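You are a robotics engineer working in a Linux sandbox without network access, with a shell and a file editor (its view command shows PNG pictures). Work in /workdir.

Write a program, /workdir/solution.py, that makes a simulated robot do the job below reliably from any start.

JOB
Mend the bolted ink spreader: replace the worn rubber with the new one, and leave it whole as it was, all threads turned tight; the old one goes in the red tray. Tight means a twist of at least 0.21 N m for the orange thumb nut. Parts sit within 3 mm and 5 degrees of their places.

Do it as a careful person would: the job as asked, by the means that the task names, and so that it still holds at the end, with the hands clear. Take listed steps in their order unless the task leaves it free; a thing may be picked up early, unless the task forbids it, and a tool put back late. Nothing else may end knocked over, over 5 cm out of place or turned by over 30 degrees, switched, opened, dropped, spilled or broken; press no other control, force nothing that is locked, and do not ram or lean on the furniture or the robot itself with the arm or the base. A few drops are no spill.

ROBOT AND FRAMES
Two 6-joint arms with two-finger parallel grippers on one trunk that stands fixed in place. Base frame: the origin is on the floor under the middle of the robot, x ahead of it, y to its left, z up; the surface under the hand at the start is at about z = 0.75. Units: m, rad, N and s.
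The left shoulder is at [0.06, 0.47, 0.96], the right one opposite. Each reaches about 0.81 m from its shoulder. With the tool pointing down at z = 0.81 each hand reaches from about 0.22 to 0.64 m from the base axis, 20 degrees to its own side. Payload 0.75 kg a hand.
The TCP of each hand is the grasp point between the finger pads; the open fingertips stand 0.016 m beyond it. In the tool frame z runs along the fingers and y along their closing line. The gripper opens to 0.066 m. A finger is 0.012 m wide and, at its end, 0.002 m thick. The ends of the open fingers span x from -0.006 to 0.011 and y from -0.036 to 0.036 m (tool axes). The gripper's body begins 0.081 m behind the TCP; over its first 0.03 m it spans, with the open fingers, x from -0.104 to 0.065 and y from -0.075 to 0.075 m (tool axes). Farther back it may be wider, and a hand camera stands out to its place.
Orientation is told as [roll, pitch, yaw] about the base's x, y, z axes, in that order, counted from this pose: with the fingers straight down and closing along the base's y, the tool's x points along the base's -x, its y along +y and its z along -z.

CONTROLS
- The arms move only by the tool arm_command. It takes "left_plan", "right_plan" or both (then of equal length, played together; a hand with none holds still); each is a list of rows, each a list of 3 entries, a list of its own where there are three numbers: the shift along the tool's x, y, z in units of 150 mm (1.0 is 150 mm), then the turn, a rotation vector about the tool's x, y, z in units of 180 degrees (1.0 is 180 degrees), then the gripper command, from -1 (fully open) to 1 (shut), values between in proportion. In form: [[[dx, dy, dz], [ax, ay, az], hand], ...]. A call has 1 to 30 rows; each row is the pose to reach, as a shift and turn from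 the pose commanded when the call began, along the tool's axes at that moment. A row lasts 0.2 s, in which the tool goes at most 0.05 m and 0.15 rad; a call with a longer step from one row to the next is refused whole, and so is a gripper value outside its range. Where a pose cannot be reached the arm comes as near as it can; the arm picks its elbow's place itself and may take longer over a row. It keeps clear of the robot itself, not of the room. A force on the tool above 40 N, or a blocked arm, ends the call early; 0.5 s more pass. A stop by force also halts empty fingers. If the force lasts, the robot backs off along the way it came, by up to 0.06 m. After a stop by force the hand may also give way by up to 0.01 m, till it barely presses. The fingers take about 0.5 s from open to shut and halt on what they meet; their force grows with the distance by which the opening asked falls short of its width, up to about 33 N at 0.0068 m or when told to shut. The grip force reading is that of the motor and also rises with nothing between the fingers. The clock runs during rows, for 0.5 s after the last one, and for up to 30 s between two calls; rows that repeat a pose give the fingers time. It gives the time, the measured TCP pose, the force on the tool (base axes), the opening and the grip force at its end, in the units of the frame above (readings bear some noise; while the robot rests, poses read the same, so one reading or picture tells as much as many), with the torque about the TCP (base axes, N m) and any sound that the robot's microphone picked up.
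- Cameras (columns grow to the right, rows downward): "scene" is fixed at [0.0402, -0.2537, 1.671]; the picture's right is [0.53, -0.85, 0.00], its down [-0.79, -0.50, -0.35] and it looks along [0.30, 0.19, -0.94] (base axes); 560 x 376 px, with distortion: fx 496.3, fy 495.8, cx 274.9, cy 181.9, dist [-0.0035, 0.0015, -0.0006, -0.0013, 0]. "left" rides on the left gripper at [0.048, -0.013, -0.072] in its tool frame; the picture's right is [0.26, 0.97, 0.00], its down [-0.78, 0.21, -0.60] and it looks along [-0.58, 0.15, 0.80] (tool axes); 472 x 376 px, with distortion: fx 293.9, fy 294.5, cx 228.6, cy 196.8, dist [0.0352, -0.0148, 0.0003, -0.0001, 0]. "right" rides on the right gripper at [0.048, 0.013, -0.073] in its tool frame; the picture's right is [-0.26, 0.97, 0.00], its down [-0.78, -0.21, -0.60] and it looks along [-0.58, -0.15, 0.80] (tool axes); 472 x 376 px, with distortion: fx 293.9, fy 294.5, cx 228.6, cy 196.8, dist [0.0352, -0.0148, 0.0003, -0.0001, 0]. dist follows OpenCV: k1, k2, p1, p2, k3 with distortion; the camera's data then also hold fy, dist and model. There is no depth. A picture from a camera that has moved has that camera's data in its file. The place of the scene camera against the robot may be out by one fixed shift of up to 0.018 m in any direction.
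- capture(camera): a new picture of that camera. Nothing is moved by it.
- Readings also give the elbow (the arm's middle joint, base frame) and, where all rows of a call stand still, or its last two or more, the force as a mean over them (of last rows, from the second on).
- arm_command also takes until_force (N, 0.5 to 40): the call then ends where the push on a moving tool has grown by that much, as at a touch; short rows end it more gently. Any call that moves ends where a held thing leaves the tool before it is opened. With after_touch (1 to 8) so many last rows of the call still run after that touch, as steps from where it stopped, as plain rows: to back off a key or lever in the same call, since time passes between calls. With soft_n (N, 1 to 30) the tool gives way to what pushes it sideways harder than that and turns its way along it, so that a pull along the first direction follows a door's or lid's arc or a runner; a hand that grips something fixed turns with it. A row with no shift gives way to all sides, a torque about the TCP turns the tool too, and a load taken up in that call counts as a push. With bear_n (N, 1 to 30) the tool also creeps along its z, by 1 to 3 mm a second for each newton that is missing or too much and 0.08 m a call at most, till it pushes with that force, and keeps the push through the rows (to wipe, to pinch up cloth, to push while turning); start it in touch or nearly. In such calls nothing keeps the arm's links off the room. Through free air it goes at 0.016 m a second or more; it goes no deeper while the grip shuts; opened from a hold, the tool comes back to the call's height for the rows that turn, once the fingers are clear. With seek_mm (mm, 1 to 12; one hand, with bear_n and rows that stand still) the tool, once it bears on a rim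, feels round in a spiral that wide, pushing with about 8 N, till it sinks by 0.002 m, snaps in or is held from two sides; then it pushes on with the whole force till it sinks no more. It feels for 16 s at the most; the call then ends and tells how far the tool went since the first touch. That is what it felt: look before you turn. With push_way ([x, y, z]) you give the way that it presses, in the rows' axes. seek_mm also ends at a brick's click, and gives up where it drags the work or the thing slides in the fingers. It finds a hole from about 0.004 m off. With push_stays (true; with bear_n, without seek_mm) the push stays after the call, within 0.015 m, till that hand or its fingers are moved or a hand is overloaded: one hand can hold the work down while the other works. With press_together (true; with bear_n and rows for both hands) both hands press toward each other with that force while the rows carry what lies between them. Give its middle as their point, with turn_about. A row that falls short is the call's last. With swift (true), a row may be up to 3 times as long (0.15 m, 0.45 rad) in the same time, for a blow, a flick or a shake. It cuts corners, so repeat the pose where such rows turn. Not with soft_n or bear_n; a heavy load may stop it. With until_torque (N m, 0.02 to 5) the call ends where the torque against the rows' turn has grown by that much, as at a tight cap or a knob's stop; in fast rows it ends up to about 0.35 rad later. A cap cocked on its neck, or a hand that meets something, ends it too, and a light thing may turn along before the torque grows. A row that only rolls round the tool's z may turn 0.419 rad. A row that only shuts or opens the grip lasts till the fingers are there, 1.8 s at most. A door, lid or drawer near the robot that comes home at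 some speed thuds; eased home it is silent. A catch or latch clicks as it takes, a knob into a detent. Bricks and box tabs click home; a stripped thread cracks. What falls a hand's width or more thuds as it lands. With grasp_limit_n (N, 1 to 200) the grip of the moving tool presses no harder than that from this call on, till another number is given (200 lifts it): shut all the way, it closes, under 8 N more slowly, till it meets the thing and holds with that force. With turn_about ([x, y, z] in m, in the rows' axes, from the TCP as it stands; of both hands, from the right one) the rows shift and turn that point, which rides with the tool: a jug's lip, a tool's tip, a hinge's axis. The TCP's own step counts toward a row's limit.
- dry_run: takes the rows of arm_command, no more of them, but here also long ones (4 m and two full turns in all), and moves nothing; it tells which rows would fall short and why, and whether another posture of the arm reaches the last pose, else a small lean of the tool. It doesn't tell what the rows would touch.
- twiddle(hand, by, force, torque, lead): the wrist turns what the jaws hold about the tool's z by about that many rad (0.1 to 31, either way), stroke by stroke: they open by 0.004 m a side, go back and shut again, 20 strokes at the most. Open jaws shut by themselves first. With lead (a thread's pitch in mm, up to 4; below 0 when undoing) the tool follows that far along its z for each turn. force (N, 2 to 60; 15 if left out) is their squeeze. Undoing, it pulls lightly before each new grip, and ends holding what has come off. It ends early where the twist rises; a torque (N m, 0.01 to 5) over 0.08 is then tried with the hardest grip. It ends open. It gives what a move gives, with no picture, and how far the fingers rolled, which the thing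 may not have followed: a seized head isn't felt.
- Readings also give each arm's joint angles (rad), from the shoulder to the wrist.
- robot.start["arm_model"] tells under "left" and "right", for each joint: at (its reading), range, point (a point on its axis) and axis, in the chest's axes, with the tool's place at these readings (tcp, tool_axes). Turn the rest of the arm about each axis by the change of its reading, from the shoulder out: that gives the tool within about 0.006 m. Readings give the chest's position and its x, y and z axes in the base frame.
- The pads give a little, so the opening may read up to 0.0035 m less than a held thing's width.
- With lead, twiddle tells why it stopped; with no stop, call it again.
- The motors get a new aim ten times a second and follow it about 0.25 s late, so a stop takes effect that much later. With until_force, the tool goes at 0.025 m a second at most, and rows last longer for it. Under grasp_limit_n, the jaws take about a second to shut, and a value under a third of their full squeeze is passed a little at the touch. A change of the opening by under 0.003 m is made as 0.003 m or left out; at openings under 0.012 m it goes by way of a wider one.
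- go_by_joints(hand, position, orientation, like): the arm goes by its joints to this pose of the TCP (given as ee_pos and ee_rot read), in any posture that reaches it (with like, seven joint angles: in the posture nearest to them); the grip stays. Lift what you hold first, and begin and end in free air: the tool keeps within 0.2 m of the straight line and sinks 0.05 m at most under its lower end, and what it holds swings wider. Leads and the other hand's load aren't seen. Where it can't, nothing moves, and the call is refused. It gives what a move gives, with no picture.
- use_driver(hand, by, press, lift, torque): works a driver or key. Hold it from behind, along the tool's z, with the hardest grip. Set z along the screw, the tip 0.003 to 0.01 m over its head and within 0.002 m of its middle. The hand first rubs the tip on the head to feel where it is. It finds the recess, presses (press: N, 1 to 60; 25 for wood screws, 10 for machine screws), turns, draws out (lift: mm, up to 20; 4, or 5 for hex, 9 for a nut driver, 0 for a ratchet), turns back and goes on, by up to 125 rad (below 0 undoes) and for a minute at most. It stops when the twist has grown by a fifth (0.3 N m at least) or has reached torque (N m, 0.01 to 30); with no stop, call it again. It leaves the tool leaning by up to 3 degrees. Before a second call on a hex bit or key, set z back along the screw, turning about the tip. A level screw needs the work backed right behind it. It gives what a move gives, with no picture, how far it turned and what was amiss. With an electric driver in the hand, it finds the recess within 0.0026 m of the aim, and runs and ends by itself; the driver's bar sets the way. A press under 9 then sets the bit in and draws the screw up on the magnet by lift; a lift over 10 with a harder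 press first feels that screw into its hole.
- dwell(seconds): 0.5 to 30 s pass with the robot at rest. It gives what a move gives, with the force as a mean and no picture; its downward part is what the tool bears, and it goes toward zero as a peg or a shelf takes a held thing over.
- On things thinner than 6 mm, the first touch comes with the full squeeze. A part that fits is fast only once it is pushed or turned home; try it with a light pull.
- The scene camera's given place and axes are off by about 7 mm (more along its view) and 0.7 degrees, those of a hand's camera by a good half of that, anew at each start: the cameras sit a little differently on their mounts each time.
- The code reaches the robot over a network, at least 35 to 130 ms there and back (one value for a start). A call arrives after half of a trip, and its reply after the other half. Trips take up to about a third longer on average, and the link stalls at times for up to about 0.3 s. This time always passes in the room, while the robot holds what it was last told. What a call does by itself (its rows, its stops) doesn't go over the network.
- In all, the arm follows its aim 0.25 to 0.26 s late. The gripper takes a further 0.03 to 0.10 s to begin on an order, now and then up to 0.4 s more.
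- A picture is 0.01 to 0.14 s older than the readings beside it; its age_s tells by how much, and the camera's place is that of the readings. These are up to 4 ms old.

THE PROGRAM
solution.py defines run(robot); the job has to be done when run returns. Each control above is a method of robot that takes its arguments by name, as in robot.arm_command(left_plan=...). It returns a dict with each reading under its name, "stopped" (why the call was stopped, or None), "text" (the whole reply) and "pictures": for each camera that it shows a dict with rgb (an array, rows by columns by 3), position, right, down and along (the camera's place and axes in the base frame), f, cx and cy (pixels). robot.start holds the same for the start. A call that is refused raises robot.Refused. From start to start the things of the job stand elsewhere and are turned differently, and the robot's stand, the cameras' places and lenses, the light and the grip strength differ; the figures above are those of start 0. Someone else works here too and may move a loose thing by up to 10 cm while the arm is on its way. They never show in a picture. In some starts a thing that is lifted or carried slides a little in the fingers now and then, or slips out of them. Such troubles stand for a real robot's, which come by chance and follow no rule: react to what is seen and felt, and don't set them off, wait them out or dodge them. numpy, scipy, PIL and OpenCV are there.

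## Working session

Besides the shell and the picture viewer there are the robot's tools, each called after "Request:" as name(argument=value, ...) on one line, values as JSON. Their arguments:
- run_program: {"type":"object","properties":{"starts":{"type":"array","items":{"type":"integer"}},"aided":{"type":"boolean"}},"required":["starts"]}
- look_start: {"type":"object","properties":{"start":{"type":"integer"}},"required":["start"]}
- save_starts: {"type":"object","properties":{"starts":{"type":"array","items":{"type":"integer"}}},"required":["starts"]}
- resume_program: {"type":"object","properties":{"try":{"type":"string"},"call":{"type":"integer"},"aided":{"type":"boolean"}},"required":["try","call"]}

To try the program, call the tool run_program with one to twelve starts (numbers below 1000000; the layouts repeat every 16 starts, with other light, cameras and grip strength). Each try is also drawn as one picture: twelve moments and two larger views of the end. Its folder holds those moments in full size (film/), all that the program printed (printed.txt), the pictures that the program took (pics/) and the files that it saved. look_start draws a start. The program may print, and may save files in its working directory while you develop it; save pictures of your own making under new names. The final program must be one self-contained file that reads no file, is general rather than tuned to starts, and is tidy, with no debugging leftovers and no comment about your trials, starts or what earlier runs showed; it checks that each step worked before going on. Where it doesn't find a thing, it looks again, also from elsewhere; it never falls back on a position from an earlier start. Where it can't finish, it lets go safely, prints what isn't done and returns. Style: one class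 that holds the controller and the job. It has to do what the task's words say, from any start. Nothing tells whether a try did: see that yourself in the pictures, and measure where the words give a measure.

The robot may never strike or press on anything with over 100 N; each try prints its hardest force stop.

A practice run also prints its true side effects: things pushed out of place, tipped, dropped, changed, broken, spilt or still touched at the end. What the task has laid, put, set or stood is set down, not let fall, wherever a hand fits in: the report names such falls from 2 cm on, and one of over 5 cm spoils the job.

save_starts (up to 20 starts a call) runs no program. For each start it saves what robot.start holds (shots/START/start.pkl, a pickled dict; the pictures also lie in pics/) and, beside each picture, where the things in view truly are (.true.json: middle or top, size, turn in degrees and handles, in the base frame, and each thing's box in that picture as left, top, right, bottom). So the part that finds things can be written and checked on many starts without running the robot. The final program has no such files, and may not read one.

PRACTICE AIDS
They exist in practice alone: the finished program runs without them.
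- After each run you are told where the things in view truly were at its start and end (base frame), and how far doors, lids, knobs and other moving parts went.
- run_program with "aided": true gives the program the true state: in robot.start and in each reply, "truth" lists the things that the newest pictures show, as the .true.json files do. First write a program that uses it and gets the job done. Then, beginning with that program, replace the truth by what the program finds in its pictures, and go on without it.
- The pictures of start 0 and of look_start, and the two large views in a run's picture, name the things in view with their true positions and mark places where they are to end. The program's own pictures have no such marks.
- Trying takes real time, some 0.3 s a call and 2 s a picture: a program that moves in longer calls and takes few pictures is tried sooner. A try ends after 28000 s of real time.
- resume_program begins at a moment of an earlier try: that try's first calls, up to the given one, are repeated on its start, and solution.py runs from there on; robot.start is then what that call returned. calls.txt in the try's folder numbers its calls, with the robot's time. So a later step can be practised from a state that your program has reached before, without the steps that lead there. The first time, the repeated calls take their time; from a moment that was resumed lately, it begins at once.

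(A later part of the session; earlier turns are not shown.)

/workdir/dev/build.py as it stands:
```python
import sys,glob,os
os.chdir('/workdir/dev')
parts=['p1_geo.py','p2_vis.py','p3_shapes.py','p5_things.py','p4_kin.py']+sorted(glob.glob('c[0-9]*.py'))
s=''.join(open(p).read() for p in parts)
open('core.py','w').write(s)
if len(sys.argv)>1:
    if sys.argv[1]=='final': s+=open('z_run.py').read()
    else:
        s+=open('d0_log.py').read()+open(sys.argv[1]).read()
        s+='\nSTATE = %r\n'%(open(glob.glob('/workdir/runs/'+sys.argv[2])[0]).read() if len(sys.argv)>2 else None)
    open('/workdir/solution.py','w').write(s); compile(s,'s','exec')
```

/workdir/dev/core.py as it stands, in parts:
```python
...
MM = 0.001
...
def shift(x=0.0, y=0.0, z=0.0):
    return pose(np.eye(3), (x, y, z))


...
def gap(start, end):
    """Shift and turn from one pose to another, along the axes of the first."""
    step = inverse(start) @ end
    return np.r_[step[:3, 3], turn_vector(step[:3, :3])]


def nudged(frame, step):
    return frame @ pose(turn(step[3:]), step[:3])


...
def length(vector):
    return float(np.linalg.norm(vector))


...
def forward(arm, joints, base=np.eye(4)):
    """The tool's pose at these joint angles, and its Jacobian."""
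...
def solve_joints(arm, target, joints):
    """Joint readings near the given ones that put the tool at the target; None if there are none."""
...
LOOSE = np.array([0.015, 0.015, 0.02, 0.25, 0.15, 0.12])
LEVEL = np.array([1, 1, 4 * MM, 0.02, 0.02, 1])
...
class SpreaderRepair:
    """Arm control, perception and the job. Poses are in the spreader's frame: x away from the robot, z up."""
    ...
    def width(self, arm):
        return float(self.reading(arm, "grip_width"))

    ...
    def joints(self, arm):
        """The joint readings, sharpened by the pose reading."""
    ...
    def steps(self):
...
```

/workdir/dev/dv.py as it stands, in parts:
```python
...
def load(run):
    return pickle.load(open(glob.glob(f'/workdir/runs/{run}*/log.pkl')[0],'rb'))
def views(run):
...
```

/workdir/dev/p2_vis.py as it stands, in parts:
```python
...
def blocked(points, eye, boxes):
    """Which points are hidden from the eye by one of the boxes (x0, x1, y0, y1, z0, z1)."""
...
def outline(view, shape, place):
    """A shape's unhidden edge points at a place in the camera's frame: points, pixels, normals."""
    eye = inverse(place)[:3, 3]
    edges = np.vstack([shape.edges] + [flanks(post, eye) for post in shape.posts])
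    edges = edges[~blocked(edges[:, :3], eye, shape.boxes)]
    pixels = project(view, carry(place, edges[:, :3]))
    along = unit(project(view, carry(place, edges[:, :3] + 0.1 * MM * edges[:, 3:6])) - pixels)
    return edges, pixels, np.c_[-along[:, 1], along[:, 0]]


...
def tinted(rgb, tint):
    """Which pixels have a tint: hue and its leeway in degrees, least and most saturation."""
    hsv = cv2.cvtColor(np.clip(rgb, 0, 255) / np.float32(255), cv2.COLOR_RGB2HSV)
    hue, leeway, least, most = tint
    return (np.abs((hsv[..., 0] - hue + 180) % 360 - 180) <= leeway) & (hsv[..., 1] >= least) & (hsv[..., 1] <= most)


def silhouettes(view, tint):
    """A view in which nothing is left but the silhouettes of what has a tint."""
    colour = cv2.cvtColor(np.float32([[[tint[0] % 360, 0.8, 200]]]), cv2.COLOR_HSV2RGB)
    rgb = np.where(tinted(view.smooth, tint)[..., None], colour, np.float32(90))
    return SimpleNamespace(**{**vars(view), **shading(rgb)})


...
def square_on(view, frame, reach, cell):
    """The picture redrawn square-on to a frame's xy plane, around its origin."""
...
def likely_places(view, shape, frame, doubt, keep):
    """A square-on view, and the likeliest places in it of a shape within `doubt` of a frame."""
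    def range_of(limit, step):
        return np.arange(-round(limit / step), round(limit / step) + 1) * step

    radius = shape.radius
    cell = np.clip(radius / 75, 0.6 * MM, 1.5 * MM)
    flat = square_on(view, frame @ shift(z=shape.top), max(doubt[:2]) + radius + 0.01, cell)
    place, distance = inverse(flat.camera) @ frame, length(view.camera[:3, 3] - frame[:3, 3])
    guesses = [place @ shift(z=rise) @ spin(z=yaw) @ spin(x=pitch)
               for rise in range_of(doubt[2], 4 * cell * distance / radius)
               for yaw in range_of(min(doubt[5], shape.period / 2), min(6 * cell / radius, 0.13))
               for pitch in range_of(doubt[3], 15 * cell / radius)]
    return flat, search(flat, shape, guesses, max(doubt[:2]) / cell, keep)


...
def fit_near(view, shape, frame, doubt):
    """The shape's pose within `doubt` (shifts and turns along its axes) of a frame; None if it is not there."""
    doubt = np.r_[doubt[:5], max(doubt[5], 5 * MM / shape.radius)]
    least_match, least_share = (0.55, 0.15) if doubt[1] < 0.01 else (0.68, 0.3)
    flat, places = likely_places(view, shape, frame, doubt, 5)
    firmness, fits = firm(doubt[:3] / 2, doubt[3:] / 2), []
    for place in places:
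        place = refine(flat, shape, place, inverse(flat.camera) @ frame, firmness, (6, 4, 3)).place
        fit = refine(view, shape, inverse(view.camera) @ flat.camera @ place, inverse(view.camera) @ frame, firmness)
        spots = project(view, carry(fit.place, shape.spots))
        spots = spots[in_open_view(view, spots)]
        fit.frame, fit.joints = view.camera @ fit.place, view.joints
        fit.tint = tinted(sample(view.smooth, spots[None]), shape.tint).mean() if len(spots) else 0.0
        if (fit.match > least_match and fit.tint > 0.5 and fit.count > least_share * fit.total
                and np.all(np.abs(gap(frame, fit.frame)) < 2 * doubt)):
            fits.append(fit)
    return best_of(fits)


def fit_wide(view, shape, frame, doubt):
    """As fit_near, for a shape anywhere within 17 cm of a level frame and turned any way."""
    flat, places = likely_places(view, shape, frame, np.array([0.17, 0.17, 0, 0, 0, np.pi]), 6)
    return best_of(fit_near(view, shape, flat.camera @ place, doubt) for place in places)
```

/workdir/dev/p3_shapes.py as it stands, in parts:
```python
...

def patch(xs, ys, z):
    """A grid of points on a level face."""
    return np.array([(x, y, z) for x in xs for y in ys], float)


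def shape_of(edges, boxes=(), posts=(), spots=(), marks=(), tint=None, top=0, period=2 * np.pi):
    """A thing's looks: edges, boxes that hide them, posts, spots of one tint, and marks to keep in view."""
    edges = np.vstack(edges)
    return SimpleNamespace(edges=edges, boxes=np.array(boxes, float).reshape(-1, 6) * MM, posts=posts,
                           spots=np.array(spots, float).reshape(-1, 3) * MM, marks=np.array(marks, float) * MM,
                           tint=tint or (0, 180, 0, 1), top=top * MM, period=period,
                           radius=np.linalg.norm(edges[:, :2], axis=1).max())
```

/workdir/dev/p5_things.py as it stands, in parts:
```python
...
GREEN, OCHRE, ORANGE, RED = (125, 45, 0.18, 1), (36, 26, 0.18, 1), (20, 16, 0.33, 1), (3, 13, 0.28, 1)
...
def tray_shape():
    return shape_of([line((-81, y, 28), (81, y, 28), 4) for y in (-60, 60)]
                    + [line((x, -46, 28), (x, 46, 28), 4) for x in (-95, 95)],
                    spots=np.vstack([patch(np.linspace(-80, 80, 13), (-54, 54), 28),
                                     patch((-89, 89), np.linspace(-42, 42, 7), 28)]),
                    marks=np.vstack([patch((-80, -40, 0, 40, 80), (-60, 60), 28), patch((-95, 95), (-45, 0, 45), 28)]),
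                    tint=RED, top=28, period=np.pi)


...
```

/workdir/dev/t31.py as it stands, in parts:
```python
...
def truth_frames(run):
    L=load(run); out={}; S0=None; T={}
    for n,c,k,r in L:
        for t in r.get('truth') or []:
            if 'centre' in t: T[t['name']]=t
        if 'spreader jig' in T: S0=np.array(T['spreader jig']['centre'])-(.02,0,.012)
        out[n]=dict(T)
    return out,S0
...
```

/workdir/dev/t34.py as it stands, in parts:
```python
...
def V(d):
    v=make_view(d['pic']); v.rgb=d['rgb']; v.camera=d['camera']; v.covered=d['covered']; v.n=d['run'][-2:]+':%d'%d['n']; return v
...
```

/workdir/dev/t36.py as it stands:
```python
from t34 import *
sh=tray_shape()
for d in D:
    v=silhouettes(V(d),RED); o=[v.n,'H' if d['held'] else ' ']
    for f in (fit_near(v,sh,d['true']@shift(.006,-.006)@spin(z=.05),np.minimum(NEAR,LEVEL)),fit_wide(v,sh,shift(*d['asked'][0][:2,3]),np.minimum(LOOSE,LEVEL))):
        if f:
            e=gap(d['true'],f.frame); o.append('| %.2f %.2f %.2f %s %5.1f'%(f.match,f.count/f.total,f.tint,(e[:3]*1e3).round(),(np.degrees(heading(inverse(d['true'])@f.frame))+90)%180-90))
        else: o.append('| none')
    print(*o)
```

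View /workdir/v/a.png

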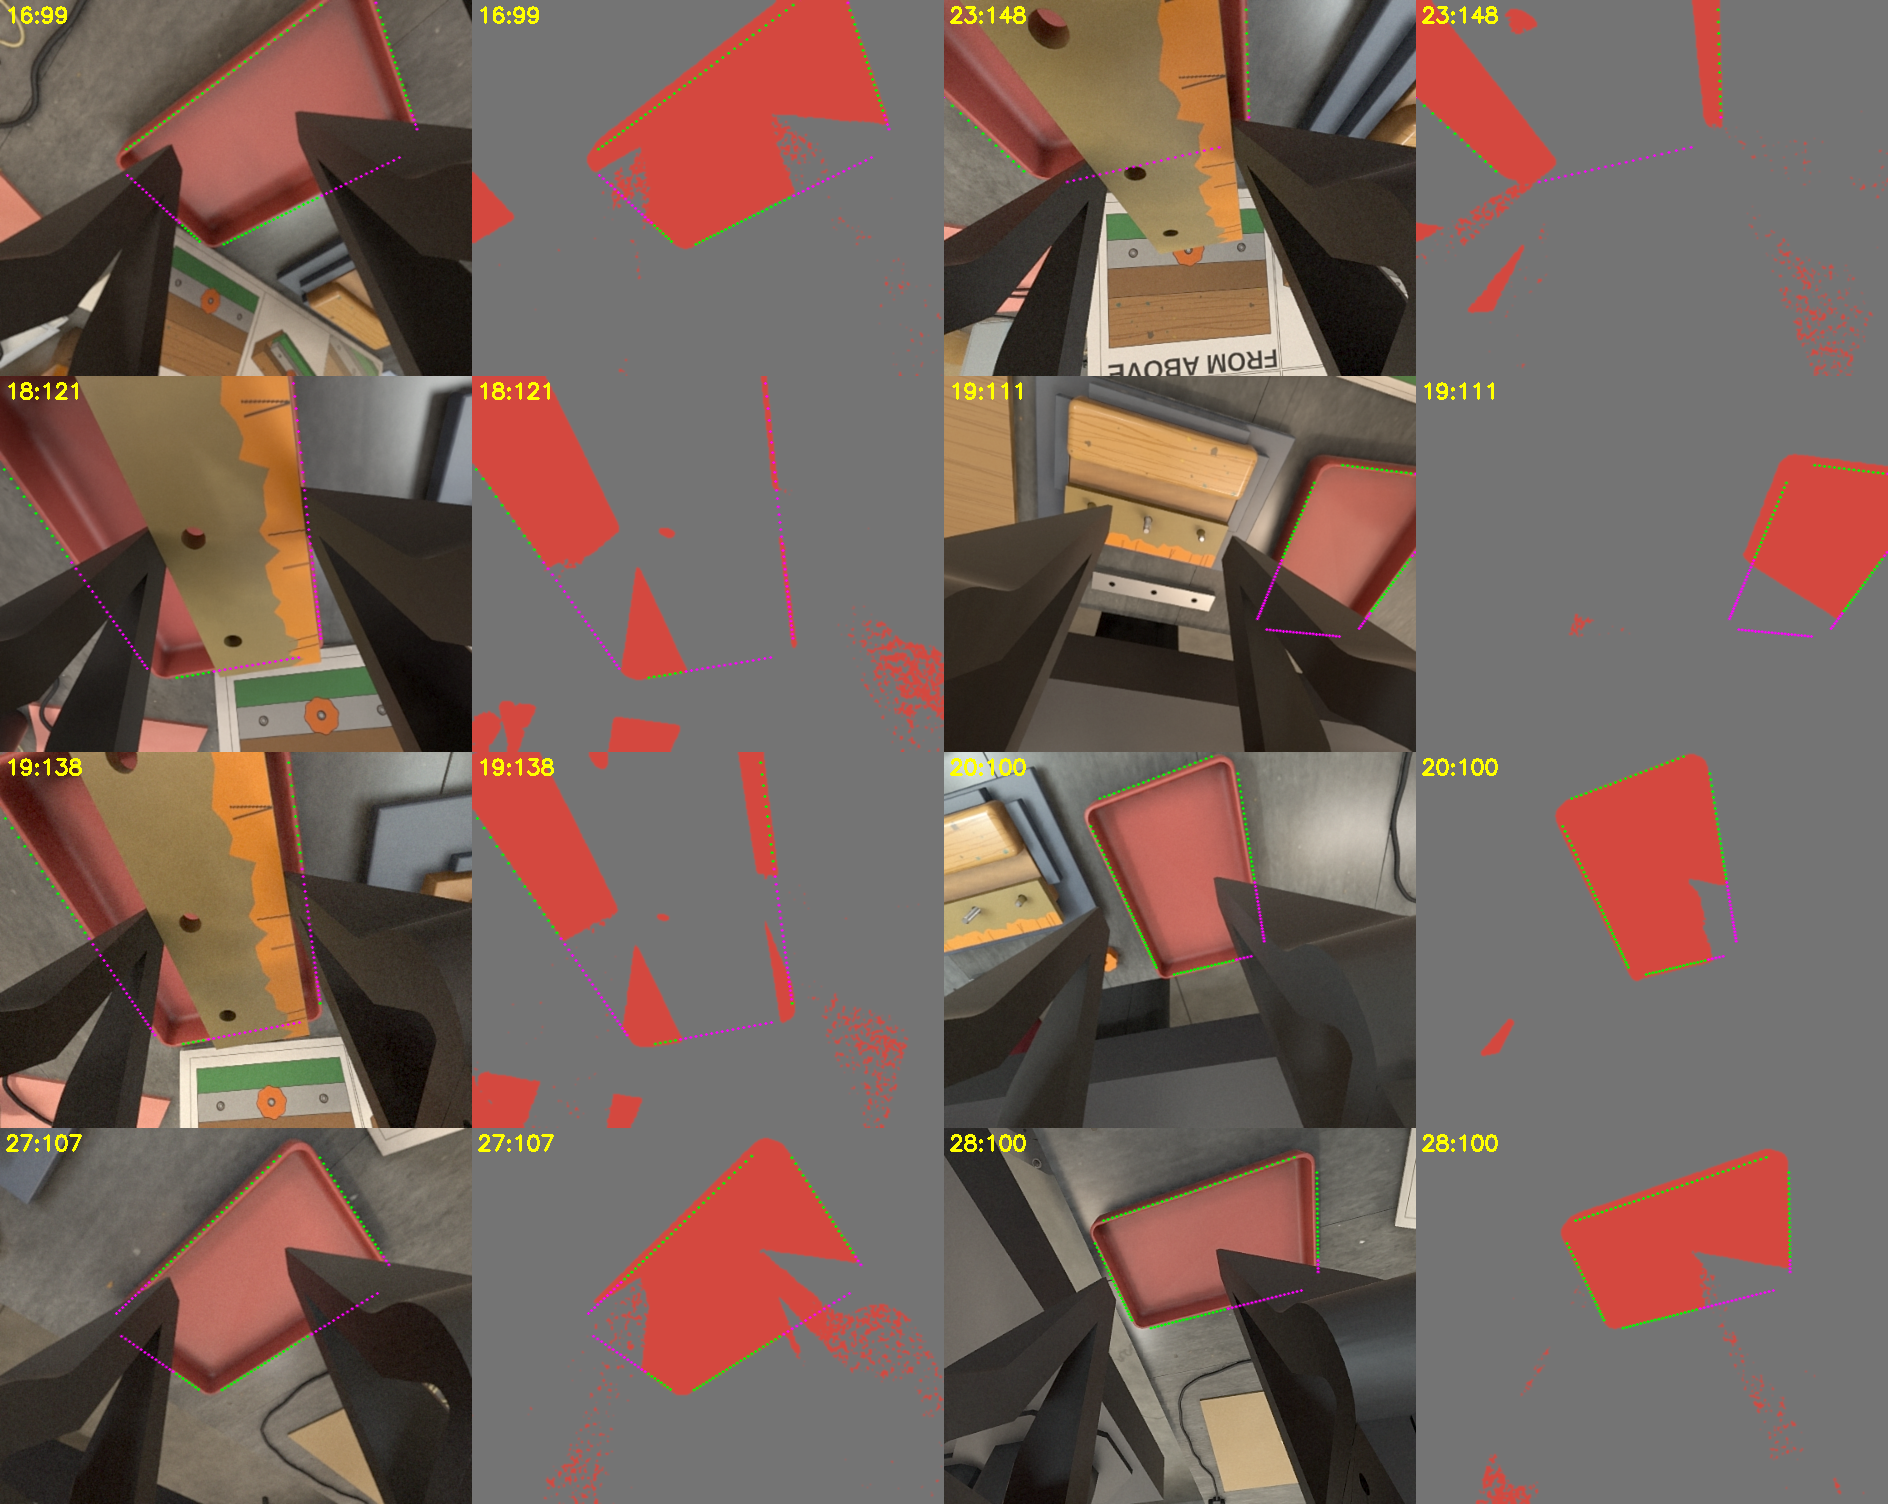

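```bash
cd /workdir/dev; python3 - <<'E'
def sub(path,a,b):
    s=open(path).read(); assert s.count(a)==1,(path,a,s.count(a)); open(path,'w').write(s.replace(a,b))
sub('p2_vis.py','''    edges = edges[~blocked(edges[:, :3], eye, shape.boxes)]
''','''    edges = skirt(edges, eye) if shape.plain else edges[~blocked(edges[:, :3], eye, shape.boxes)]
''')
sub('p3_shapes.py','''def patch(''','''def skirt(edges, eye):
    """The silhouette of a box with this rim: where the eye sees a wall from outside, it is that wall's foot."""
    outward = np.sign(edges[:, :2]) * (edges[:, 3:5] == 0)
    outside = ((eye[:2] - edges[:, :2]) * outward).sum(1) > 0
    edges[outside, 2] = 2 * MM
    return edges


def patch(''')
sub('p3_shapes.py','''def shape_of(edges, boxes=(), posts=(), spots=(), marks=(), tint=None, top=0, period=2 * np.pi):
    """A thing's looks: edges, boxes that hide them, posts, spots of one tint, and marks to keep in view."""
''','''def shape_of(edges, boxes=(), posts=(), spots=(), marks=(), tint=None, top=0, period=2 * np.pi, plain=False):
    """A thing's looks: edges, boxes that hide them, posts, spots of one tint, and marks to keep in view.

    A plain thing is known by the silhouette of its tint alone.
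    """
''')
sub('p3_shapes.py','top=top * MM, period=period,','top=top * MM, period=period, plain=plain,')
sub('p5_things.py','top=28, period=np.pi)','top=28, period=np.pi, plain=True)')
sub('p2_vis.py','''    flat = square_on(view, frame @ shift(z=shape.top)''','''    flat = square_on(view, frame @ shift(z=shape.top)''')
sub('p2_vis.py','''        if (fit.match > least_match and fit.tint > 0.5 and fit.count > least_share * fit.total
                and np.all(np.abs(gap(frame, fit.frame)) < 2 * doubt)):
''','''        pinned = fit.firmness.diagonal()[:2].min() > (3.2 * MM) ** -2
        if (fit.match > least_match and fit.tint > 0.5 and fit.count > least_share * fit.total and pinned
                and np.all(np.abs(gap(frame, fit.frame)) < 2 * doubt)):
''')
E
python3 build.py; python3 t36.py | grep -vE '^(22|29)'; cat > t38.py <<'E'
from t31 import *
from multiprocessing import Pool
cv2.setNumThreads(1)
sh=tray_shape()
def one(run):
    run=run.split('/')[-1]; V=views(run); TT,S0=truth_frames(run); L={l[0]:l for l in load(run)}; out=[]; good=0
    t=TT[max(TT)]['red tray']; c=np.array(t['centre'])-S0
    for n,v in V.items():
        if n<17: continue
        s=L[n][3]['state']
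        if 'covered2' in s: v.covered=np.unpackbits(s['covered2'])[:376*472].reshape(376,472).copy()
        if (tinted(v.smooth,RED)&(v.covered==0)).sum()<1500: continue
        v=silhouettes(v,RED); C=v.camera; p=C[:3,3]-C[:3,2]*C[2,3]/C[2,2]
        for d in ((0,0),(-.15,0),(.1,.15),(.1,-.15)):
            f=fit_wide(v,sh,shift(*p[:2]+d),np.minimum(LOOSE,LEVEL))
            if f:
                e=length(f.frame[:2,3]-c[:2])
                if e>.012: out.append('%s:%d %s %.2f %.2f %.2f at %s err %.0f'%(run[-2:],n,'H' if 'covered2' in s else ' ',f.match,f.count/f.total,f.tint,(f.frame[:3,3]*1e3).round(),e*1e3))
                else: good+=1
    return out,good
with Pool(2) as p:
    G=0
    for o,g in p.imap(one,sorted(glob.glob('/workdir/runs/01[67]*'))):
        G+=g
        for l in o: print(l)
print('good',G)
E
time python3 t38.py
```

```text
16:99   | 0.86 0.58 1.00 [-1. -1.  1.]   0.5 | 0.86 0.58 1.00 [-1. -1.  0.]   0.5
16:119 H | 0.95 0.41 1.00 [-0. -1. -0.]   0.3 | 0.95 0.41 1.00 [-0. -1. -0.]   0.3
21:96   | 0.95 0.73 1.00 [-1. -1.  1.]   0.5 | 0.95 0.74 1.00 [-1. -1.  1.]   0.5
21:120 H | 0.96 0.42 1.00 [ 0.  0. -1.]   0.3 | 0.96 0.42 1.00 [-0.  1. -0.]   0.4
23:107   | 0.92 0.92 1.00 [-5.  0.  1.]   0.2 | 0.92 0.92 1.00 [-5.  0.  1.]   0.2
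23:146 H | none | none
23:148 H | none | none
30:95   | 0.97 0.65 1.00 [-1.  2.  3.]  -0.3 | 0.97 0.65 1.00 [-1.  2.  3.]  -0.3
30:115 H | 0.95 0.42 1.00 [-1.  0.  1.]  -0.2 | 0.94 0.43 1.00 [-1.  0.  1.]  -0.2
17:103   | 0.97 0.72 1.00 [-2. -1.  0.]  -0.2 | 0.97 0.72 1.00 [-2. -1.  0.]  -0.2
17:126 H | 0.89 0.38 1.00 [-1.  0.  0.]  -0.1 | 0.90 0.39 1.00 [-2.  1. -0.]  -0.2
18:99   | 0.96 0.61 1.00 [ 0. -1.  3.]   0.2 | 0.96 0.61 1.00 [ 0. -1.  3.]   0.3
18:121 H | none | none
19:98   | none | none
19:100   | 0.90 0.78 1.00 [3. 2. 2.]  -0.9 | none
19:102   | none | none
19:104   | none | none
19:106   | none | none
19:108   | none | none
19:111   | 0.97 0.45 1.00 [ 0. -1. -1.]  -0.2 | none
19:138 H | none | none
20:100   | 0.96 0.77 1.00 [-1.  2.  5.]  -0.1 | 0.96 0.77 1.00 [-1.  2.  5.]  -0.1
20:123 H | 0.93 0.40 1.00 [-1.  2.  2.]  -0.0 | 0.93 0.40 1.00 [-1.  2.  2.]  -0.1
24:100   | 0.92 0.63 1.00 [-4. -2. -1.]  -0.3 | 0.92 0.63 1.00 [-4. -2. -1.]  -0.3
24:120 H | 0.96 0.33 1.00 [-3. -0. -1.]   0.0 | 0.96 0.33 1.00 [-3. -0. -1.]   0.1
25:106   | 0.92 0.61 1.00 [0. 0. 2.]  -0.5 | 0.92 0.61 1.00 [0. 0. 2.]  -0.5
25:127 H | 0.88 0.43 1.00 [-1. -0.  1.]   0.1 | 0.88 0.43 1.00 [-1. -0.  1.]   0.1
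26:104   | 0.95 0.77 1.00 [-0.  1.  3.]   0.4 | 0.95 0.77 1.00 [-0.  1.  3.]   0.4
26:125 H | 0.95 0.46 1.00 [-1.  1.  1.]   0.4 | 0.95 0.46 1.00 [-1.  1.  1.]   0.4
27:107   | 0.96 0.68 1.00 [0. 0. 2.]  -0.1 | 0.96 0.68 1.00 [0. 0. 2.]  -0.1
27:131 H | 0.92 0.42 1.00 [-0.  1.  2.]   0.1 | 0.91 0.42 1.00 [-0.  1.  2.]   0.1
28:100   | 0.95 0.78 1.00 [-1.  1.  1.]   0.3 | 0.95 0.79 1.00 [-1.  1.  1.]   0.3
28:123 H | 0.94 0.40 1.00 [-2.  1. -0.]  -0.1 | 0.94 0.40 1.00 [-2.  1. -0.]  -0.1
31:105   | 0.94 0.52 1.00 [1. 1. 1.]  -0.2 | 0.94 0.52 1.00 [1. 1. 1.]  -0.2
31:127 H | 0.95 0.47 1.00 [1. 2. 1.]  -0.0 | 0.95 0.47 1.00 [1. 2. 1.]  -0.0
Still running in the background as job /tmp/bash_jobs.1000/6bb89b545b27 (pid 5786).
```

```bash
cd /workdir/runs/017_start31; grep -n TROUBLE dev.txt; awk -F'[][ ]' '$2>=150 && $2<=236' dev.txt | cut -c1-250
```

```text
145:[168 331s] TROUBLE the new rubber does not go over the posts
181:[220 410s] TROUBLE the clamp bar does not go over the posts
[150 304s] shut l [-15.18 280.69  35.13] q6 1.27 F [ 1.5 -0.3  0.4] M [ 0.   -0.14 -0.05] w 43.8 32.4
[151 307s] move [-15. 281.  88.] l [-0.56  1.06 -0.92  1.81 -0.6   0.69] q6 1.27 F [ 1.6 -0.3 -2.2] M [-0.01  0.03  0.02] w 43.8 32.9
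[152 307s]   held new rubber 0.91 0.56 [ 3.4   0.04 17.03] up [  0.14   0.08 -57.3 ] err [-0.44  0.91  1.1 ] tilt 0
[153 311s] move [-56.  -4.  85.] l [-1.08  2.5  -6.81 16.23 -0.11  1.22] q6 0.41 F [-0.9  1.  -1.6] M [-0.09  0.01  0.04] w 43.8 32.8
[154 311s]   held new rubber 0.98 0.61 [ 3.44  0.08 17.12] up [  0.19   0.06 -57.3 ] err [-0.23  1.17 -0.34] tilt 1
[154 311s]   sight spreader 0.83 0.34 1.00 [-0.78  0.48 -0.08] [0.17 0.02 0.24] err [-0.77  1.51  0.21] tilt 0
[155 313s] move [-12.  -3.  81.] l [ 1.63 -0.04 -0.86  2.86  1.59 -1.21] q6 0.49 F [ 5.5 -7.6 -1. ] M [ 0.02 -0.04  0.01] w 43.8 33.0
[156 315s] move [-12.  -3.  75.] l [-0.79 -0.41  1.2  -3.54 -0.02  0.59] q6 0.48 F [ 0.5 -0.3 -1.2] M [ 0.   -0.05  0.03] w 43.8 33.2
[164 326s] settle x8 l [ 0.17 -0.06  4.19 -3.96 -2.34  4.96] q6 0.48 F [ 3.7 -6.1 -1. ] M [0.04 0.09 0.04] w 43.8 33.2
[168 331s]    trace (-0.4 1.2 32.5) (1.2 -1.1 36.1) (-1.9 2.9 30.9) (1.1 -1.2 39.2)
[168 331s] creep [-12.  -3.  41.] None l [ 1.12 -1.23 39.18 -7.38 -5.69  3.42] q6 0.48 F [-3.1  5.8 -0.4] M [0.02 0.02 0.04] w 43.8 32.9
[168 331s] TROUBLE the new rubber does not go over the posts
[170 334s] move [-11.  -5.  88.] l [-0.43  0.52 -3.36  4.44  2.64 -0.53] q6 0.48 F [-4.1  6.4 -2. ] M [-0.11 -0.01  0.01] w 43.8 32.7
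[171 335s] move [-57.  -3.  85.] l [-2.   -0.51 -3.99  0.99 -1.98 -7.88] q6 0.42 F [ 3.9 -7.1 -0.8] M [ 0.13  0.04 -0.06] w 43.8 33.0
[172 335s]   held new rubber 0.98 0.61 [ 3.41  0.06 17.13] up [  0.14   0.16 -57.3 ] err [ 0.28  0.81 -0.28] tilt 1
[172 335s]   sight spreader 0.86 0.34 1.00 [-0.95  0.46  0.08] [0.14 0.04 0.05] err [0.08 1.4  0.36] tilt 0
[173 338s] move [-12.  -3.  81.] l [ 3.73  1.59  1.69 -2.43  2.85  5.98] q6 0.49 F [ 0.7 -1.   0. ] M [0.05 0.01 0.01] w 43.8 33.0
[174 339s] move [-12.  -3.  75.] l [-0.84 -2.25  0.61 -2.98 -3.36 -2.65] q6 0.49 F [ 1.2 -1.9 -0.4] M [-0.01  0.01  0.02] w 43.8 32.8
[181 349s] settle x7 l [ 0.07 -0.44 -0.59 -5.64 -2.39 -3.85] q6 0.49 F [-1.7  2.1 -0.8] M [ 0.02 -0.05 -0.03] w 43.8 33.1
[191 363s]    trace (0.6 0.3 30.6) (0.2 0.7 27.3) (0.6 0.2 23.7) (0.3 -0.9 20.5) (0.7 -1.5 20.5) (1.0 -1.2 12.1) (0.4 0.1 7.7) (0.2 -0.3 9.2) (0.2 -0.1 4.9) (0.0 1.3 1.2)
[191 363s] creep [-12.  -3.  41.] None l [ 0.01  1.31  1.16 -0.09 -0.2  -1.43] q6 0.49 F [-0.9  4.5 -2. ] M [-0.17 -0.11 -0.06] w 43.8 33.6
[193 366s] move [-12.  -2.  86.] l [ 0.06 -0.57 -2.16  2.98  2.65  0.1 ] q6 0.49 F [ 1.2 -0.8 -1.1] M [-0.09 -0.04 -0.02] w 61.6 0.0
[194 366s]   sight new rubber 0.89 0.60 1.00 [-11.9   1.9  24.9] [-0.3  -0.22 -0.04] err [0.08 0.92 0.4 ] tilt 0
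[194 366s] MARK s08
[194 366s] PLAN clamp bar -> spreader ('left', array([ 0. , -3. , 17.5]), array([ 0.,  0., -1.]), array([-0.,  1.,  0.]))
[195 370s] move [-97. 457. 241.] l [ -3.21   2.04   0.44 -27.29 -10.47   3.94] q6 0.31 F [-0.6 -1.6  0.7] M [ 0.02  0.08 -0.02] w 61.6 0.1
[196 374s] move [-13. -26. 125.] r [ -0.3   -0.54  -5.48 -25.27   1.79   1.97] q6 -0.15 F [-1.8 -2.1  0. ] M [ 0.    0.   -0.03] w 61.6 0.0
[197 374s]   sight spreader 0.79 0.70 1.00 [-1.23  0.9   0.81] [ 0.27  0.5  -0.02] err [0.06 0.73 0.84] tilt 0
[198 378s] move [-107. -422.  237.] r [-2.01 -0.87 -7.74 22.69 -2.08  4.06] q6 -0.43 F [-0.1  0.4 -1.1] M [-0.03 -0.11 -0.05] w 61.6 0.1
[199 382s] move [-98.  33.  84.] l [-2.03  3.84 -7.22 23.82  3.21 -7.12] q6 0.37 F [-2.2  3.9  0. ] M [-0.08 -0.07  0.02] w 61.6 0.1
[200 382s]   sight clamp bar 0.99 0.87 1.00 [-97.82  25.5   -0.01] [-0.14 -0.06  0.8 ] err [ 0.18  0.51 -0.01] tilt 0
[202 386s] move [-98.  23.  31.] l [ 0.09 -2.67 -4.3   0.24  0.97  2.9 ] q6 0.36 F [ 2.5 -5.  -1.7] M [ 0.06  0.04 -0.03] w 39.6 0.0
[203 387s] settle x1 l [ 0.75 -0.73  1.05  4.9   3.88  0.18] q6 0.37 F [-0.9  1.2 -0.7] M [-0.11 -0.05  0.03] w 39.6 0.1
[204 389s] move [-98.  23.  17.] l [ 1.65  0.45 -0.32 -0.91 -6.09  0.56] q6 0.36 F [ 1.5 -1.5 -1.3] M [-0.07 -0.03  0.05] w 39.6 0.1
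[205 390s] settle x1 l [ 0.78  0.16 -0.62 -4.53 -2.85  1.97] q6 0.36 F [ 1.9 -3.6 -0.9] M [ 0.04 -0.01 -0.03] w 39.6 0.0
[206 390s]   sight clamp bar 0.98 0.69 1.00 [-97.56  25.81  -0.46] [-0.24 -0.09  0.79] err [ 0.43  0.84 -0.46] tilt 0
[207 392s] shut l [-97.77  23.53  17.23] q6 0.37 F [ 1.  -1.7  0.3] M [-0.11 -0.03 -0.04] w 23.5 32.9
[208 395s] move [-98.  24.  88.] l [-0.68  0.28 -1.1   0.25  1.84 -2.44] q6 0.37 F [ 1.2 -2.3 -1.4] M [ 0.09  0.06 -0.02] w 23.5 33.1
[209 395s]   held clamp bar 0.97 0.62 [ 2.77  0.04 17.2 ] up [ -0.03   0.01 -57.3 ] err [-0.45  0.56 -0.3 ] tilt 0
[210 397s] move [-46.  -2.  85.] l [ 0.53  1.88 -1.4   4.67  4.05  3.62] q6 0.44 F [-0.4  1.1 -2.7] M [ 0.   -0.02  0.  ] w 23.5 32.4
[211 397s]   held clamp bar 0.96 0.62 [ 2.7   0.05 17.32] up [  0.18   0.01 -57.3 ] err [-0.37  0.58 -0.51] tilt 1
[211 397s]   sight spreader 0.79 0.27 1.00 [-0.94  1.46 -0.25] [0.14 0.03 0.05] err [0.08 1.41 0.03] tilt 0
[212 399s] move [-1. -1. 81.] l [ 1.03 -2.56 -0.16 -3.56  4.6  -2.51] q6 0.51 F [ 2.2 -2.6 -0.9] M [ 0.   -0.08 -0.01] w 23.5 33.1
[213 400s] move [-1. -1. 75.] l [-0.68 -0.08 -0.09 -1.87 -5.44  0.36] q6 0.50 F [ 4.2 -5.8 -0.7] M [0.08 0.07 0.02] w 23.5 32.6
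[219 409s] settle x6 l [-0.25  0.25 -0.88 -1.74 -0.47 -0.46] q6 0.50 F [ 0.9  0.4 -1.6] M [-0.13 -0.03 -0.02] w 23.5 33.4
[220 410s]    trace (1.2 -1.7 30.0)
[220 410s] creep [-1. -1. 50.] None l [  1.2   -1.71  30.02 -10.07  -6.53  -0.48] q6 0.50 F [-4.8  6.7 -1.3] M [-0.11 -0.01  0.  ] w 23.5 32.7
[220 410s] TROUBLE the clamp bar does not go over the posts
[222 413s] move [ 0. -3. 88.] l [-1.19  1.48 -7.03  8.43  5.38 -0.52] q6 0.50 F [-0.8  1.5 -2. ] M [-0.09  0.   -0.02] w 23.5 33.2
[223 414s] move [ 0. -3. 88.] l [-0.   -0.6   1.41 -2.97 -1.64 -0.68] q6 0.50 F [ 0.3 -0.5 -1.1] M [ 0.   -0.04 -0.01] w 23.5 32.6
[224 416s] move [-61.  19. 115.] l [-0.81 -1.83  0.76 -1.52 -7.3   1.49] q6 0.42 F [ 1.8 -2.9  0. ] M [-0.05  0.    0.01] w 23.5 32.9
[225 416s]   held clamp bar 0.95 0.61 [ 2.74  0.03 17.23] up [ -0.06   0.06 -57.3 ] err [-0.67  0.54  0.03] tilt 1
[225 416s]   sight spreader 0.75 0.33 1.00 [-0.76  1.35 -0.74] [-0.03 -0.01 -0.02] err [ 0.23  0.36 -0.43] tilt 0
[226 418s] move [-1. -1. 81.] l [2.63 2.63 3.52 1.16 4.11 4.38] q6 0.51 F [-3.2  5.4 -0.3] M [0.01 0.02 0.03] w 23.5 32.7
[227 420s] move [-1. -1. 75.] l [-1.21 -1.71 -2.23 -2.77 -1.83 -4.04] q6 0.51 F [ 4.5 -5.5 -0.7] M [0.06 0.06 0.  ] w 23.5 32.7
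[235 431s] settle x8 l [-0.16  0.7  -4.58  4.56  1.7   0.92] q6 0.50 F [ 5.2 -9.3 -2.1] M [ 0.06  0.1  -0.02] w 23.5 32.8
```

```bash
cd /workdir/dev; cat /tmp/bash_jobs.1000/6bb89b545b27/stdout | tail -n +39; cat t26.py | head -60
```

```text
from dv import *
ims=[]
V=views('016_start23'); F=pickle.load(open('/workdir/runs/016_start23/fits.pkl','rb'))
for n,shape,frame,doubt,f in F:
    if 234<=n<=246: print(n,frame[:3,3]*1e3,doubt*1e3,f and f[1:]); v=V[n]; ims.append(dots(v,shape,inverse(v.camera)@frame,s=1.4,im=img(v,1.4,mask=True)))
V=views('016_start30')
for n in V:
    if 196<=n<=214: ims.append(img(V[n],1.4))
sheet(ims[:9],3,'a')
```

```bash
cd /workdir/dev; cat plot.py; cat > t39.py <<'E'
from dv import *
rows=[]
for run in sorted(glob.glob('/workdir/runs/01[67]*')):
    s=int(run[-2:]); L=load(run.split('/')[-1]); start=pickle.load(open(f'/workdir/shots/{s}/start.pkl','rb'))
    class R: pass
    r=R(); r.start=start; x=SpreaderRepair(r); prev={}
    for n,c,k,rep in L:
        side=next((sd for sd in x.arms if sd+'_plan' in k),None)
        if side:
            arm=x.arms[side]; q0=x.joints(arm); P=k[side+'_plan']; org=forward(arm,q0)[0]
        x.readings.update(rep)
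        if not side: continue
        q1=x.joints(arm)
        def ik(row):
            return solve_joints(arm,arm.base@nudged(org,np.r_[np.array(row[0])*.15,np.array(row[1])*np.pi]),q0)
        if len(P)>=4 and P[-2]==P[-3]:
            aim,end=ik(P[-2]),ik(P[-1])
            if aim is None or end is None: continue
            F=forward(arm,q1)[0]; reach=length((F[:3,3]-arm.points[1])[:2])
            rows.append(dict(s=s,n=n,side=side,len=len(P)-3,want=end-q0,aim=aim-q0,got=q1-q0,reach=reach,z=F[2,3],q=q0,w=x.width(arm),prev=prev.get(side)))
            prev[side]=(end-q0,q1-q0,len(P)-3)
pickle.dump(rows,open('steps.pkl','wb')); print(len(rows))
E
python3 t39.py; python3 - <<'E'
import pickle,numpy as np
np.set_printoptions(precision=1,suppress=True,linewidth=170)
R=pickle.load(open('/workdir/dev/steps.pkl','rb'))
for s in sorted({r['s'] for r in R}):
    for side in ('left','right'):
        A=[r for r in R if r['s']==s and r['side']==side and r['len']==1 and r['z']>.79]
        if len(A)<8: continue
        o=f"{s} {side[0]} n{len(A):3d} reach {np.median([r['reach'] for r in A]):.2f}"
        for j in (0,1,2):
            B=[r for r in A if abs(r['want'][j])>.0015]
            e=np.array([(r['got'][j]-r['want'][j])*np.sign(r['want'][j]) for r in B])*1e3
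            o+=f' | j{j+1} n{len(B):3d} over {np.mean(e) if len(e) else 0:5.1f} sd {np.std(e) if len(e) else 0:4.1f}'
        print(o)
E
```

```text
import numpy as np, cv2
def plot(series,w=600,h=260,title='',pts=False):
    im=np.full((h,w,3),255,np.uint8); X=np.concatenate([s[0] for s in series]);Y=np.concatenate([s[1] for s in series])
    f=lambda x,y:np.c_[35+(np.asarray(x)-X.min())/(np.ptp(X)+1e-9)*(w-45),h-20-(np.asarray(y)-Y.min())/(np.ptp(Y)+1e-9)*(h-40)].astype(np.int32)
    cv2.polylines(im,[f([X.min(),X.max()],[0,0])],False,(180,180,180));cv2.polylines(im,[f([0,0],[Y.min(),Y.max()])],False,(180,180,180))
    for s,c in zip(series,[(200,0,0),(0,0,220),(0,150,0),(150,0,150),(0,150,200),(0,0,0)]):
        P=f(s[0],s[1])
        if not pts: cv2.polylines(im,[P],False,c,1,cv2.LINE_AA)
        for p in P: cv2.circle(im,tuple(map(int,p)),2,c,-1)
    for t,p in (('%.1f'%Y.max(),(0,24)),('%.1f'%Y.min(),(0,h-18)),('%.1f'%X.min(),(30,h-4)),('%.1f'%X.max(),(w-45,h-4)),(title,(w//2-40,12))): cv2.putText(im,t,p,0,.4,(0,0,0))
    return im
2841
16 r n 84 reach 0.50 | j1 n 10 over   0.8 sd  2.0 | j2 n 64 over  -0.4 sd  3.1 | j3 n 52 over   0.2 sd  4.9
17 l n 84 reach 0.56 | j1 n  9 over  -0.3 sd  1.3 | j2 n 50 over  -0.9 sd  3.4 | j3 n 61 over  -0.1 sd  4.7
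17 r n 13 reach 0.61 | j1 n  4 over  -0.3 sd  1.8 | j2 n  9 over  -1.2 sd  6.5 | j3 n 10 over   6.6 sd 14.3
18 l n 63 reach 0.56 | j1 n  9 over   0.9 sd  1.8 | j2 n 39 over  -0.4 sd  3.5 | j3 n 45 over   2.2 sd  4.9
18 r n 30 reach 0.55 | j1 n  4 over  -0.2 sd  1.5 | j2 n 24 over   0.0 sd  4.2 | j3 n 24 over   0.2 sd  5.7
19 l n 73 reach 0.52 | j1 n 11 over   0.3 sd  2.4 | j2 n 49 over  -1.0 sd  3.0 | j3 n 48 over   0.7 sd  4.6
19 r n 13 reach 0.59 | j1 n  3 over  -0.5 sd  2.1 | j2 n 10 over   0.5 sd  4.3 | j3 n  9 over  -0.4 sd 10.3
20 l n 37 reach 0.59 | j1 n  4 over   2.5 sd  1.8 | j2 n 24 over  -0.0 sd  4.2 | j3 n 24 over   1.0 sd  8.6
20 r n 57 reach 0.57 | j1 n  5 over   0.1 sd  1.6 | j2 n 34 over  -0.5 sd  4.2 | j3 n 42 over   1.6 sd  7.7
21 r n 77 reach 0.50 | j1 n 12 over   0.0 sd  1.7 | j2 n 64 over  -0.8 sd  2.7 | j3 n 54 over  -1.0 sd  2.2
22 l n 77 reach 0.53 | j1 n  5 over   1.7 sd  1.1 | j2 n 60 over   0.0 sd  4.0 | j3 n 58 over   0.1 sd  6.6
23 l n101 reach 0.59 | j1 n  8 over   0.1 sd  1.6 | j2 n 65 over   0.0 sd  3.7 | j3 n 73 over   0.2 sd  5.9
23 r n 15 reach 0.64 | j1 n  1 over   1.6 sd  0.0 | j2 n 11 over   3.0 sd  6.8 | j3 n 10 over   1.5 sd 12.3
24 l n 71 reach 0.55 | j1 n  7 over   0.6 sd  1.8 | j2 n 42 over   0.1 sd  3.9 | j3 n 54 over   0.3 sd  4.6
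24 r n  9 reach 0.61 | j1 n  0 over   0.0 sd  0.0 | j2 n  8 over   0.1 sd  5.7 | j3 n  8 over   0.8 sd  6.2
25 r n 95 reach 0.50 | j1 n 11 over   1.0 sd  1.3 | j2 n 66 over  -0.2 sd  3.2 | j3 n 66 over   0.6 sd  4.2
26 r n 86 reach 0.50 | j1 n  6 over  -0.4 sd  3.1 | j2 n 60 over  -0.5 sd  3.0 | j3 n 56 over  -0.6 sd  2.8
27 r n 86 reach 0.57 | j1 n 10 over  -0.0 sd  1.5 | j2 n 51 over  -0.4 sd  4.1 | j3 n 70 over   2.7 sd  8.1
28 l n 12 reach 0.60 | j1 n  1 over   0.2 sd  0.0 | j2 n 10 over   0.1 sd  2.4 | j3 n 10 over  -0.0 sd  5.2
28 r n 54 reach 0.50 | j1 n  7 over   0.9 sd  2.2 | j2 n 46 over  -0.8 sd  2.4 | j3 n 41 over   0.1 sd  2.8
29 r n 27 reach 0.46 | j1 n  2 over  -0.2 sd  1.9 | j2 n 23 over  -0.6 sd  2.3 | j3 n 21 over  -0.6 sd  2.3
30 r n 62 reach 0.43 | j1 n 10 over   0.6 sd  2.5 | j2 n 50 over  -0.9 sd  3.2 | j3 n 35 over   0.3 sd  3.0
31 l n 57 reach 0.59 | j1 n  9 over   0.8 sd  1.9 | j2 n 41 over   1.6 sd  5.4 | j3 n 42 over   2.2 sd 11.1
31 r n 59 reach 0.57 | j1 n  6 over  -0.6 sd  2.4 | j2 n 38 over  -0.4 sd  4.5 | j3 n 56 over   1.6 sd  7.2
```

```bash
cd /workdir/dev; python3 - <<'E'
import pickle,numpy as np
np.set_printoptions(precision=1,suppress=True,linewidth=170,floatmode='fixed')
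R=pickle.load(open('/workdir/dev/steps.pkl','rb'))
f=lambda a:' '.join('%6.1f'%(x*1e3) for x in a)
for r in R:
    if r['s']==31 and r['side']=='left' and 154<r['n']<192: print(r['n'],r['len'],'%.2f'%r['q'][2],'want',f(r['want'][[0,1,2,4]]),' aim',f(r['aim'][[0,1,2,4]]),' got',f(r['got'][[0,1,2,4]]))
E
cat /tmp/bash_jobs.1000/6bb89b545b27/stdout | tail -n +39
```

```text
155 4 0.92 want  -68.1  133.5 -270.2  126.1  aim  -71.1  149.9 -276.7  129.6  got  -70.3  146.4 -292.8  139.0
156 1 0.63 want    2.2   -7.7   32.4  -27.9  aim    4.2  -23.2   35.4  -28.4  got    3.0  -13.8   40.3  -32.7
157 1 0.67 want   -0.7    1.9   -0.6   -0.9  aim   -1.6   17.4   -1.7   -1.2  got    0.1    0.1    0.3    0.6
158 1 0.67 want   -0.7    1.9   -0.8   -1.4  aim   -1.7   17.3   -2.4   -1.9  got    0.2    6.7  -19.3   11.5
159 1 0.65 want   -0.9    1.3    5.1   -2.7  aim   -2.2   15.5    8.0   -3.1  got   -2.6    0.1   12.1   -9.9
160 1 0.66 want    1.1   -0.6   -0.8    2.0  aim    2.6   -7.1   -2.5    2.5  got   -0.3    0.3   -3.8   -0.2
161 1 0.66 want    1.3   -0.2    1.1    3.2  aim    3.1   -2.7    3.2    3.7  got    1.9   -0.1   -8.1   15.1
162 1 0.65 want   -0.2    1.3    4.6   -6.3  aim   -0.4   15.4    7.5   -6.8  got   -0.5   11.8    0.1   -6.8
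163 1 0.65 want    0.2   -4.9   -1.5    4.0  aim    0.5  -20.3   -4.6    4.5  got    0.1   -5.1   11.5  -10.6
164 1 0.66 want    0.2   -4.3   -3.9    7.0  aim    0.4  -19.6   -7.1    7.6  got   -0.0  -16.9    3.5    5.7
165 1 0.66 want    0.2    8.4    3.5   -9.2  aim    0.4   23.9    6.5   -9.7  got   -0.4   10.6    0.2   -0.1
166 1 0.66 want    0.4    0.3   -0.6   -3.4  aim    1.0    3.4   -1.8   -3.9  got    0.1   -0.0  -12.0   -0.0
167 1 0.65 want    0.4   -1.7    3.3    2.0  aim    0.8  -17.1    6.3    2.5  got    0.3   -8.8   34.9  -10.2
168 1 0.69 want    0.2    6.1  -12.6    0.5  aim    0.5   21.7  -15.8    0.8  got    0.0    1.2  -30.4    9.9
170 1 0.66 want    0.0   -6.1  -14.3   20.4  aim    0.0  -21.6  -17.2   20.9  got    0.2   -0.9  -13.2   19.3
171 2 0.64 want   66.0 -141.9  272.3 -126.0  aim   68.0 -156.8  275.3 -126.5  got   70.4 -139.9  282.3 -138.0
173 4 0.92 want  -70.6  137.7 -267.6  127.8  aim  -73.6  154.2 -274.1  131.3  got  -78.6  141.5 -280.7  136.7
174 1 0.64 want    8.1    1.5   22.8  -23.9  aim   10.1   16.9   25.9  -24.4  got   11.8    4.9   14.2  -22.9
175 1 0.66 want   -2.9   -0.5    2.7    2.8  aim   -4.9   -6.0    5.8    3.2  got   -1.2   -0.3   -2.3    8.7
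176 1 0.66 want   -2.0    0.2    3.6   -3.4  aim   -4.0    2.0    6.5   -3.9  got   -4.0    0.6    0.6   -3.5
177 1 0.66 want    1.1   -0.3    3.1   -0.6  aim    2.7   -3.2    6.2   -0.8  got    2.4   -0.4   13.6  -10.6
178 1 0.67 want   -0.7   -2.3   -3.1    4.0  aim   -1.6  -17.7   -6.2    4.5  got   -0.3   -1.6   -3.2   10.3
179 1 0.67 want   -0.4   -0.7   -1.3   -3.7  aim   -1.0   -8.2   -3.8   -4.2  got   -0.4    0.6   10.3  -12.0
180 1 0.68 want   -0.2   -2.9   -6.1    3.2  aim   -0.5  -18.2   -9.2    3.8  got    0.4  -15.0    6.2    1.6
181 1 0.68 want   -0.5    4.2   -1.6   -6.0  aim   -1.1   19.7   -4.7   -6.5  got   -0.7    7.6   -4.4   -8.5
182 1 0.68 want    0.0    6.2   -1.8   -0.8  aim    0.1   21.7   -4.9   -1.0  got   -0.9    9.9   -8.7    5.6
183 1 0.67 want    0.6    2.3    6.4   -9.1  aim    1.3   17.8    9.2   -9.6  got    0.1    0.3   10.8  -10.6
184 1 0.68 want    0.5    4.4    2.5   -7.5  aim    1.1   19.9    5.4   -8.0  got   -0.0    3.0    6.2  -12.7
185 1 0.69 want    0.5    4.9    1.2   -4.6  aim    1.2   20.4    3.3   -5.1  got    1.3   12.4  -13.5    3.8
186 1 0.67 want   -0.3   -0.4   11.9  -11.7  aim   -0.7   -2.8   14.7  -12.1  got   -0.0   -0.0   -0.2   -3.5
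187 1 0.67 want   -0.3    2.0   14.3  -14.3  aim   -0.7   17.5   17.4  -14.8  got   -1.0   14.2    0.3  -10.6
188 1 0.67 want    0.3   -3.7   15.7  -12.3  aim    0.7  -19.2   18.7  -12.8  got   -0.2   -7.1   28.9  -24.2
189 1 0.70 want    0.5    3.4   -0.3   -2.0  aim    1.1   18.8   -1.0   -2.4  got    0.8    2.4  -10.1    9.7
190 1 0.69 want   -0.0    4.4    7.7  -12.3  aim   -0.0   19.8   10.8  -12.8  got    0.3    1.1   12.5  -16.3
191 1 0.71 want   -0.2    6.5    1.7   -6.8  aim   -0.5   22.1    4.4   -7.2  got   -1.5   -0.7   14.1  -11.2
```

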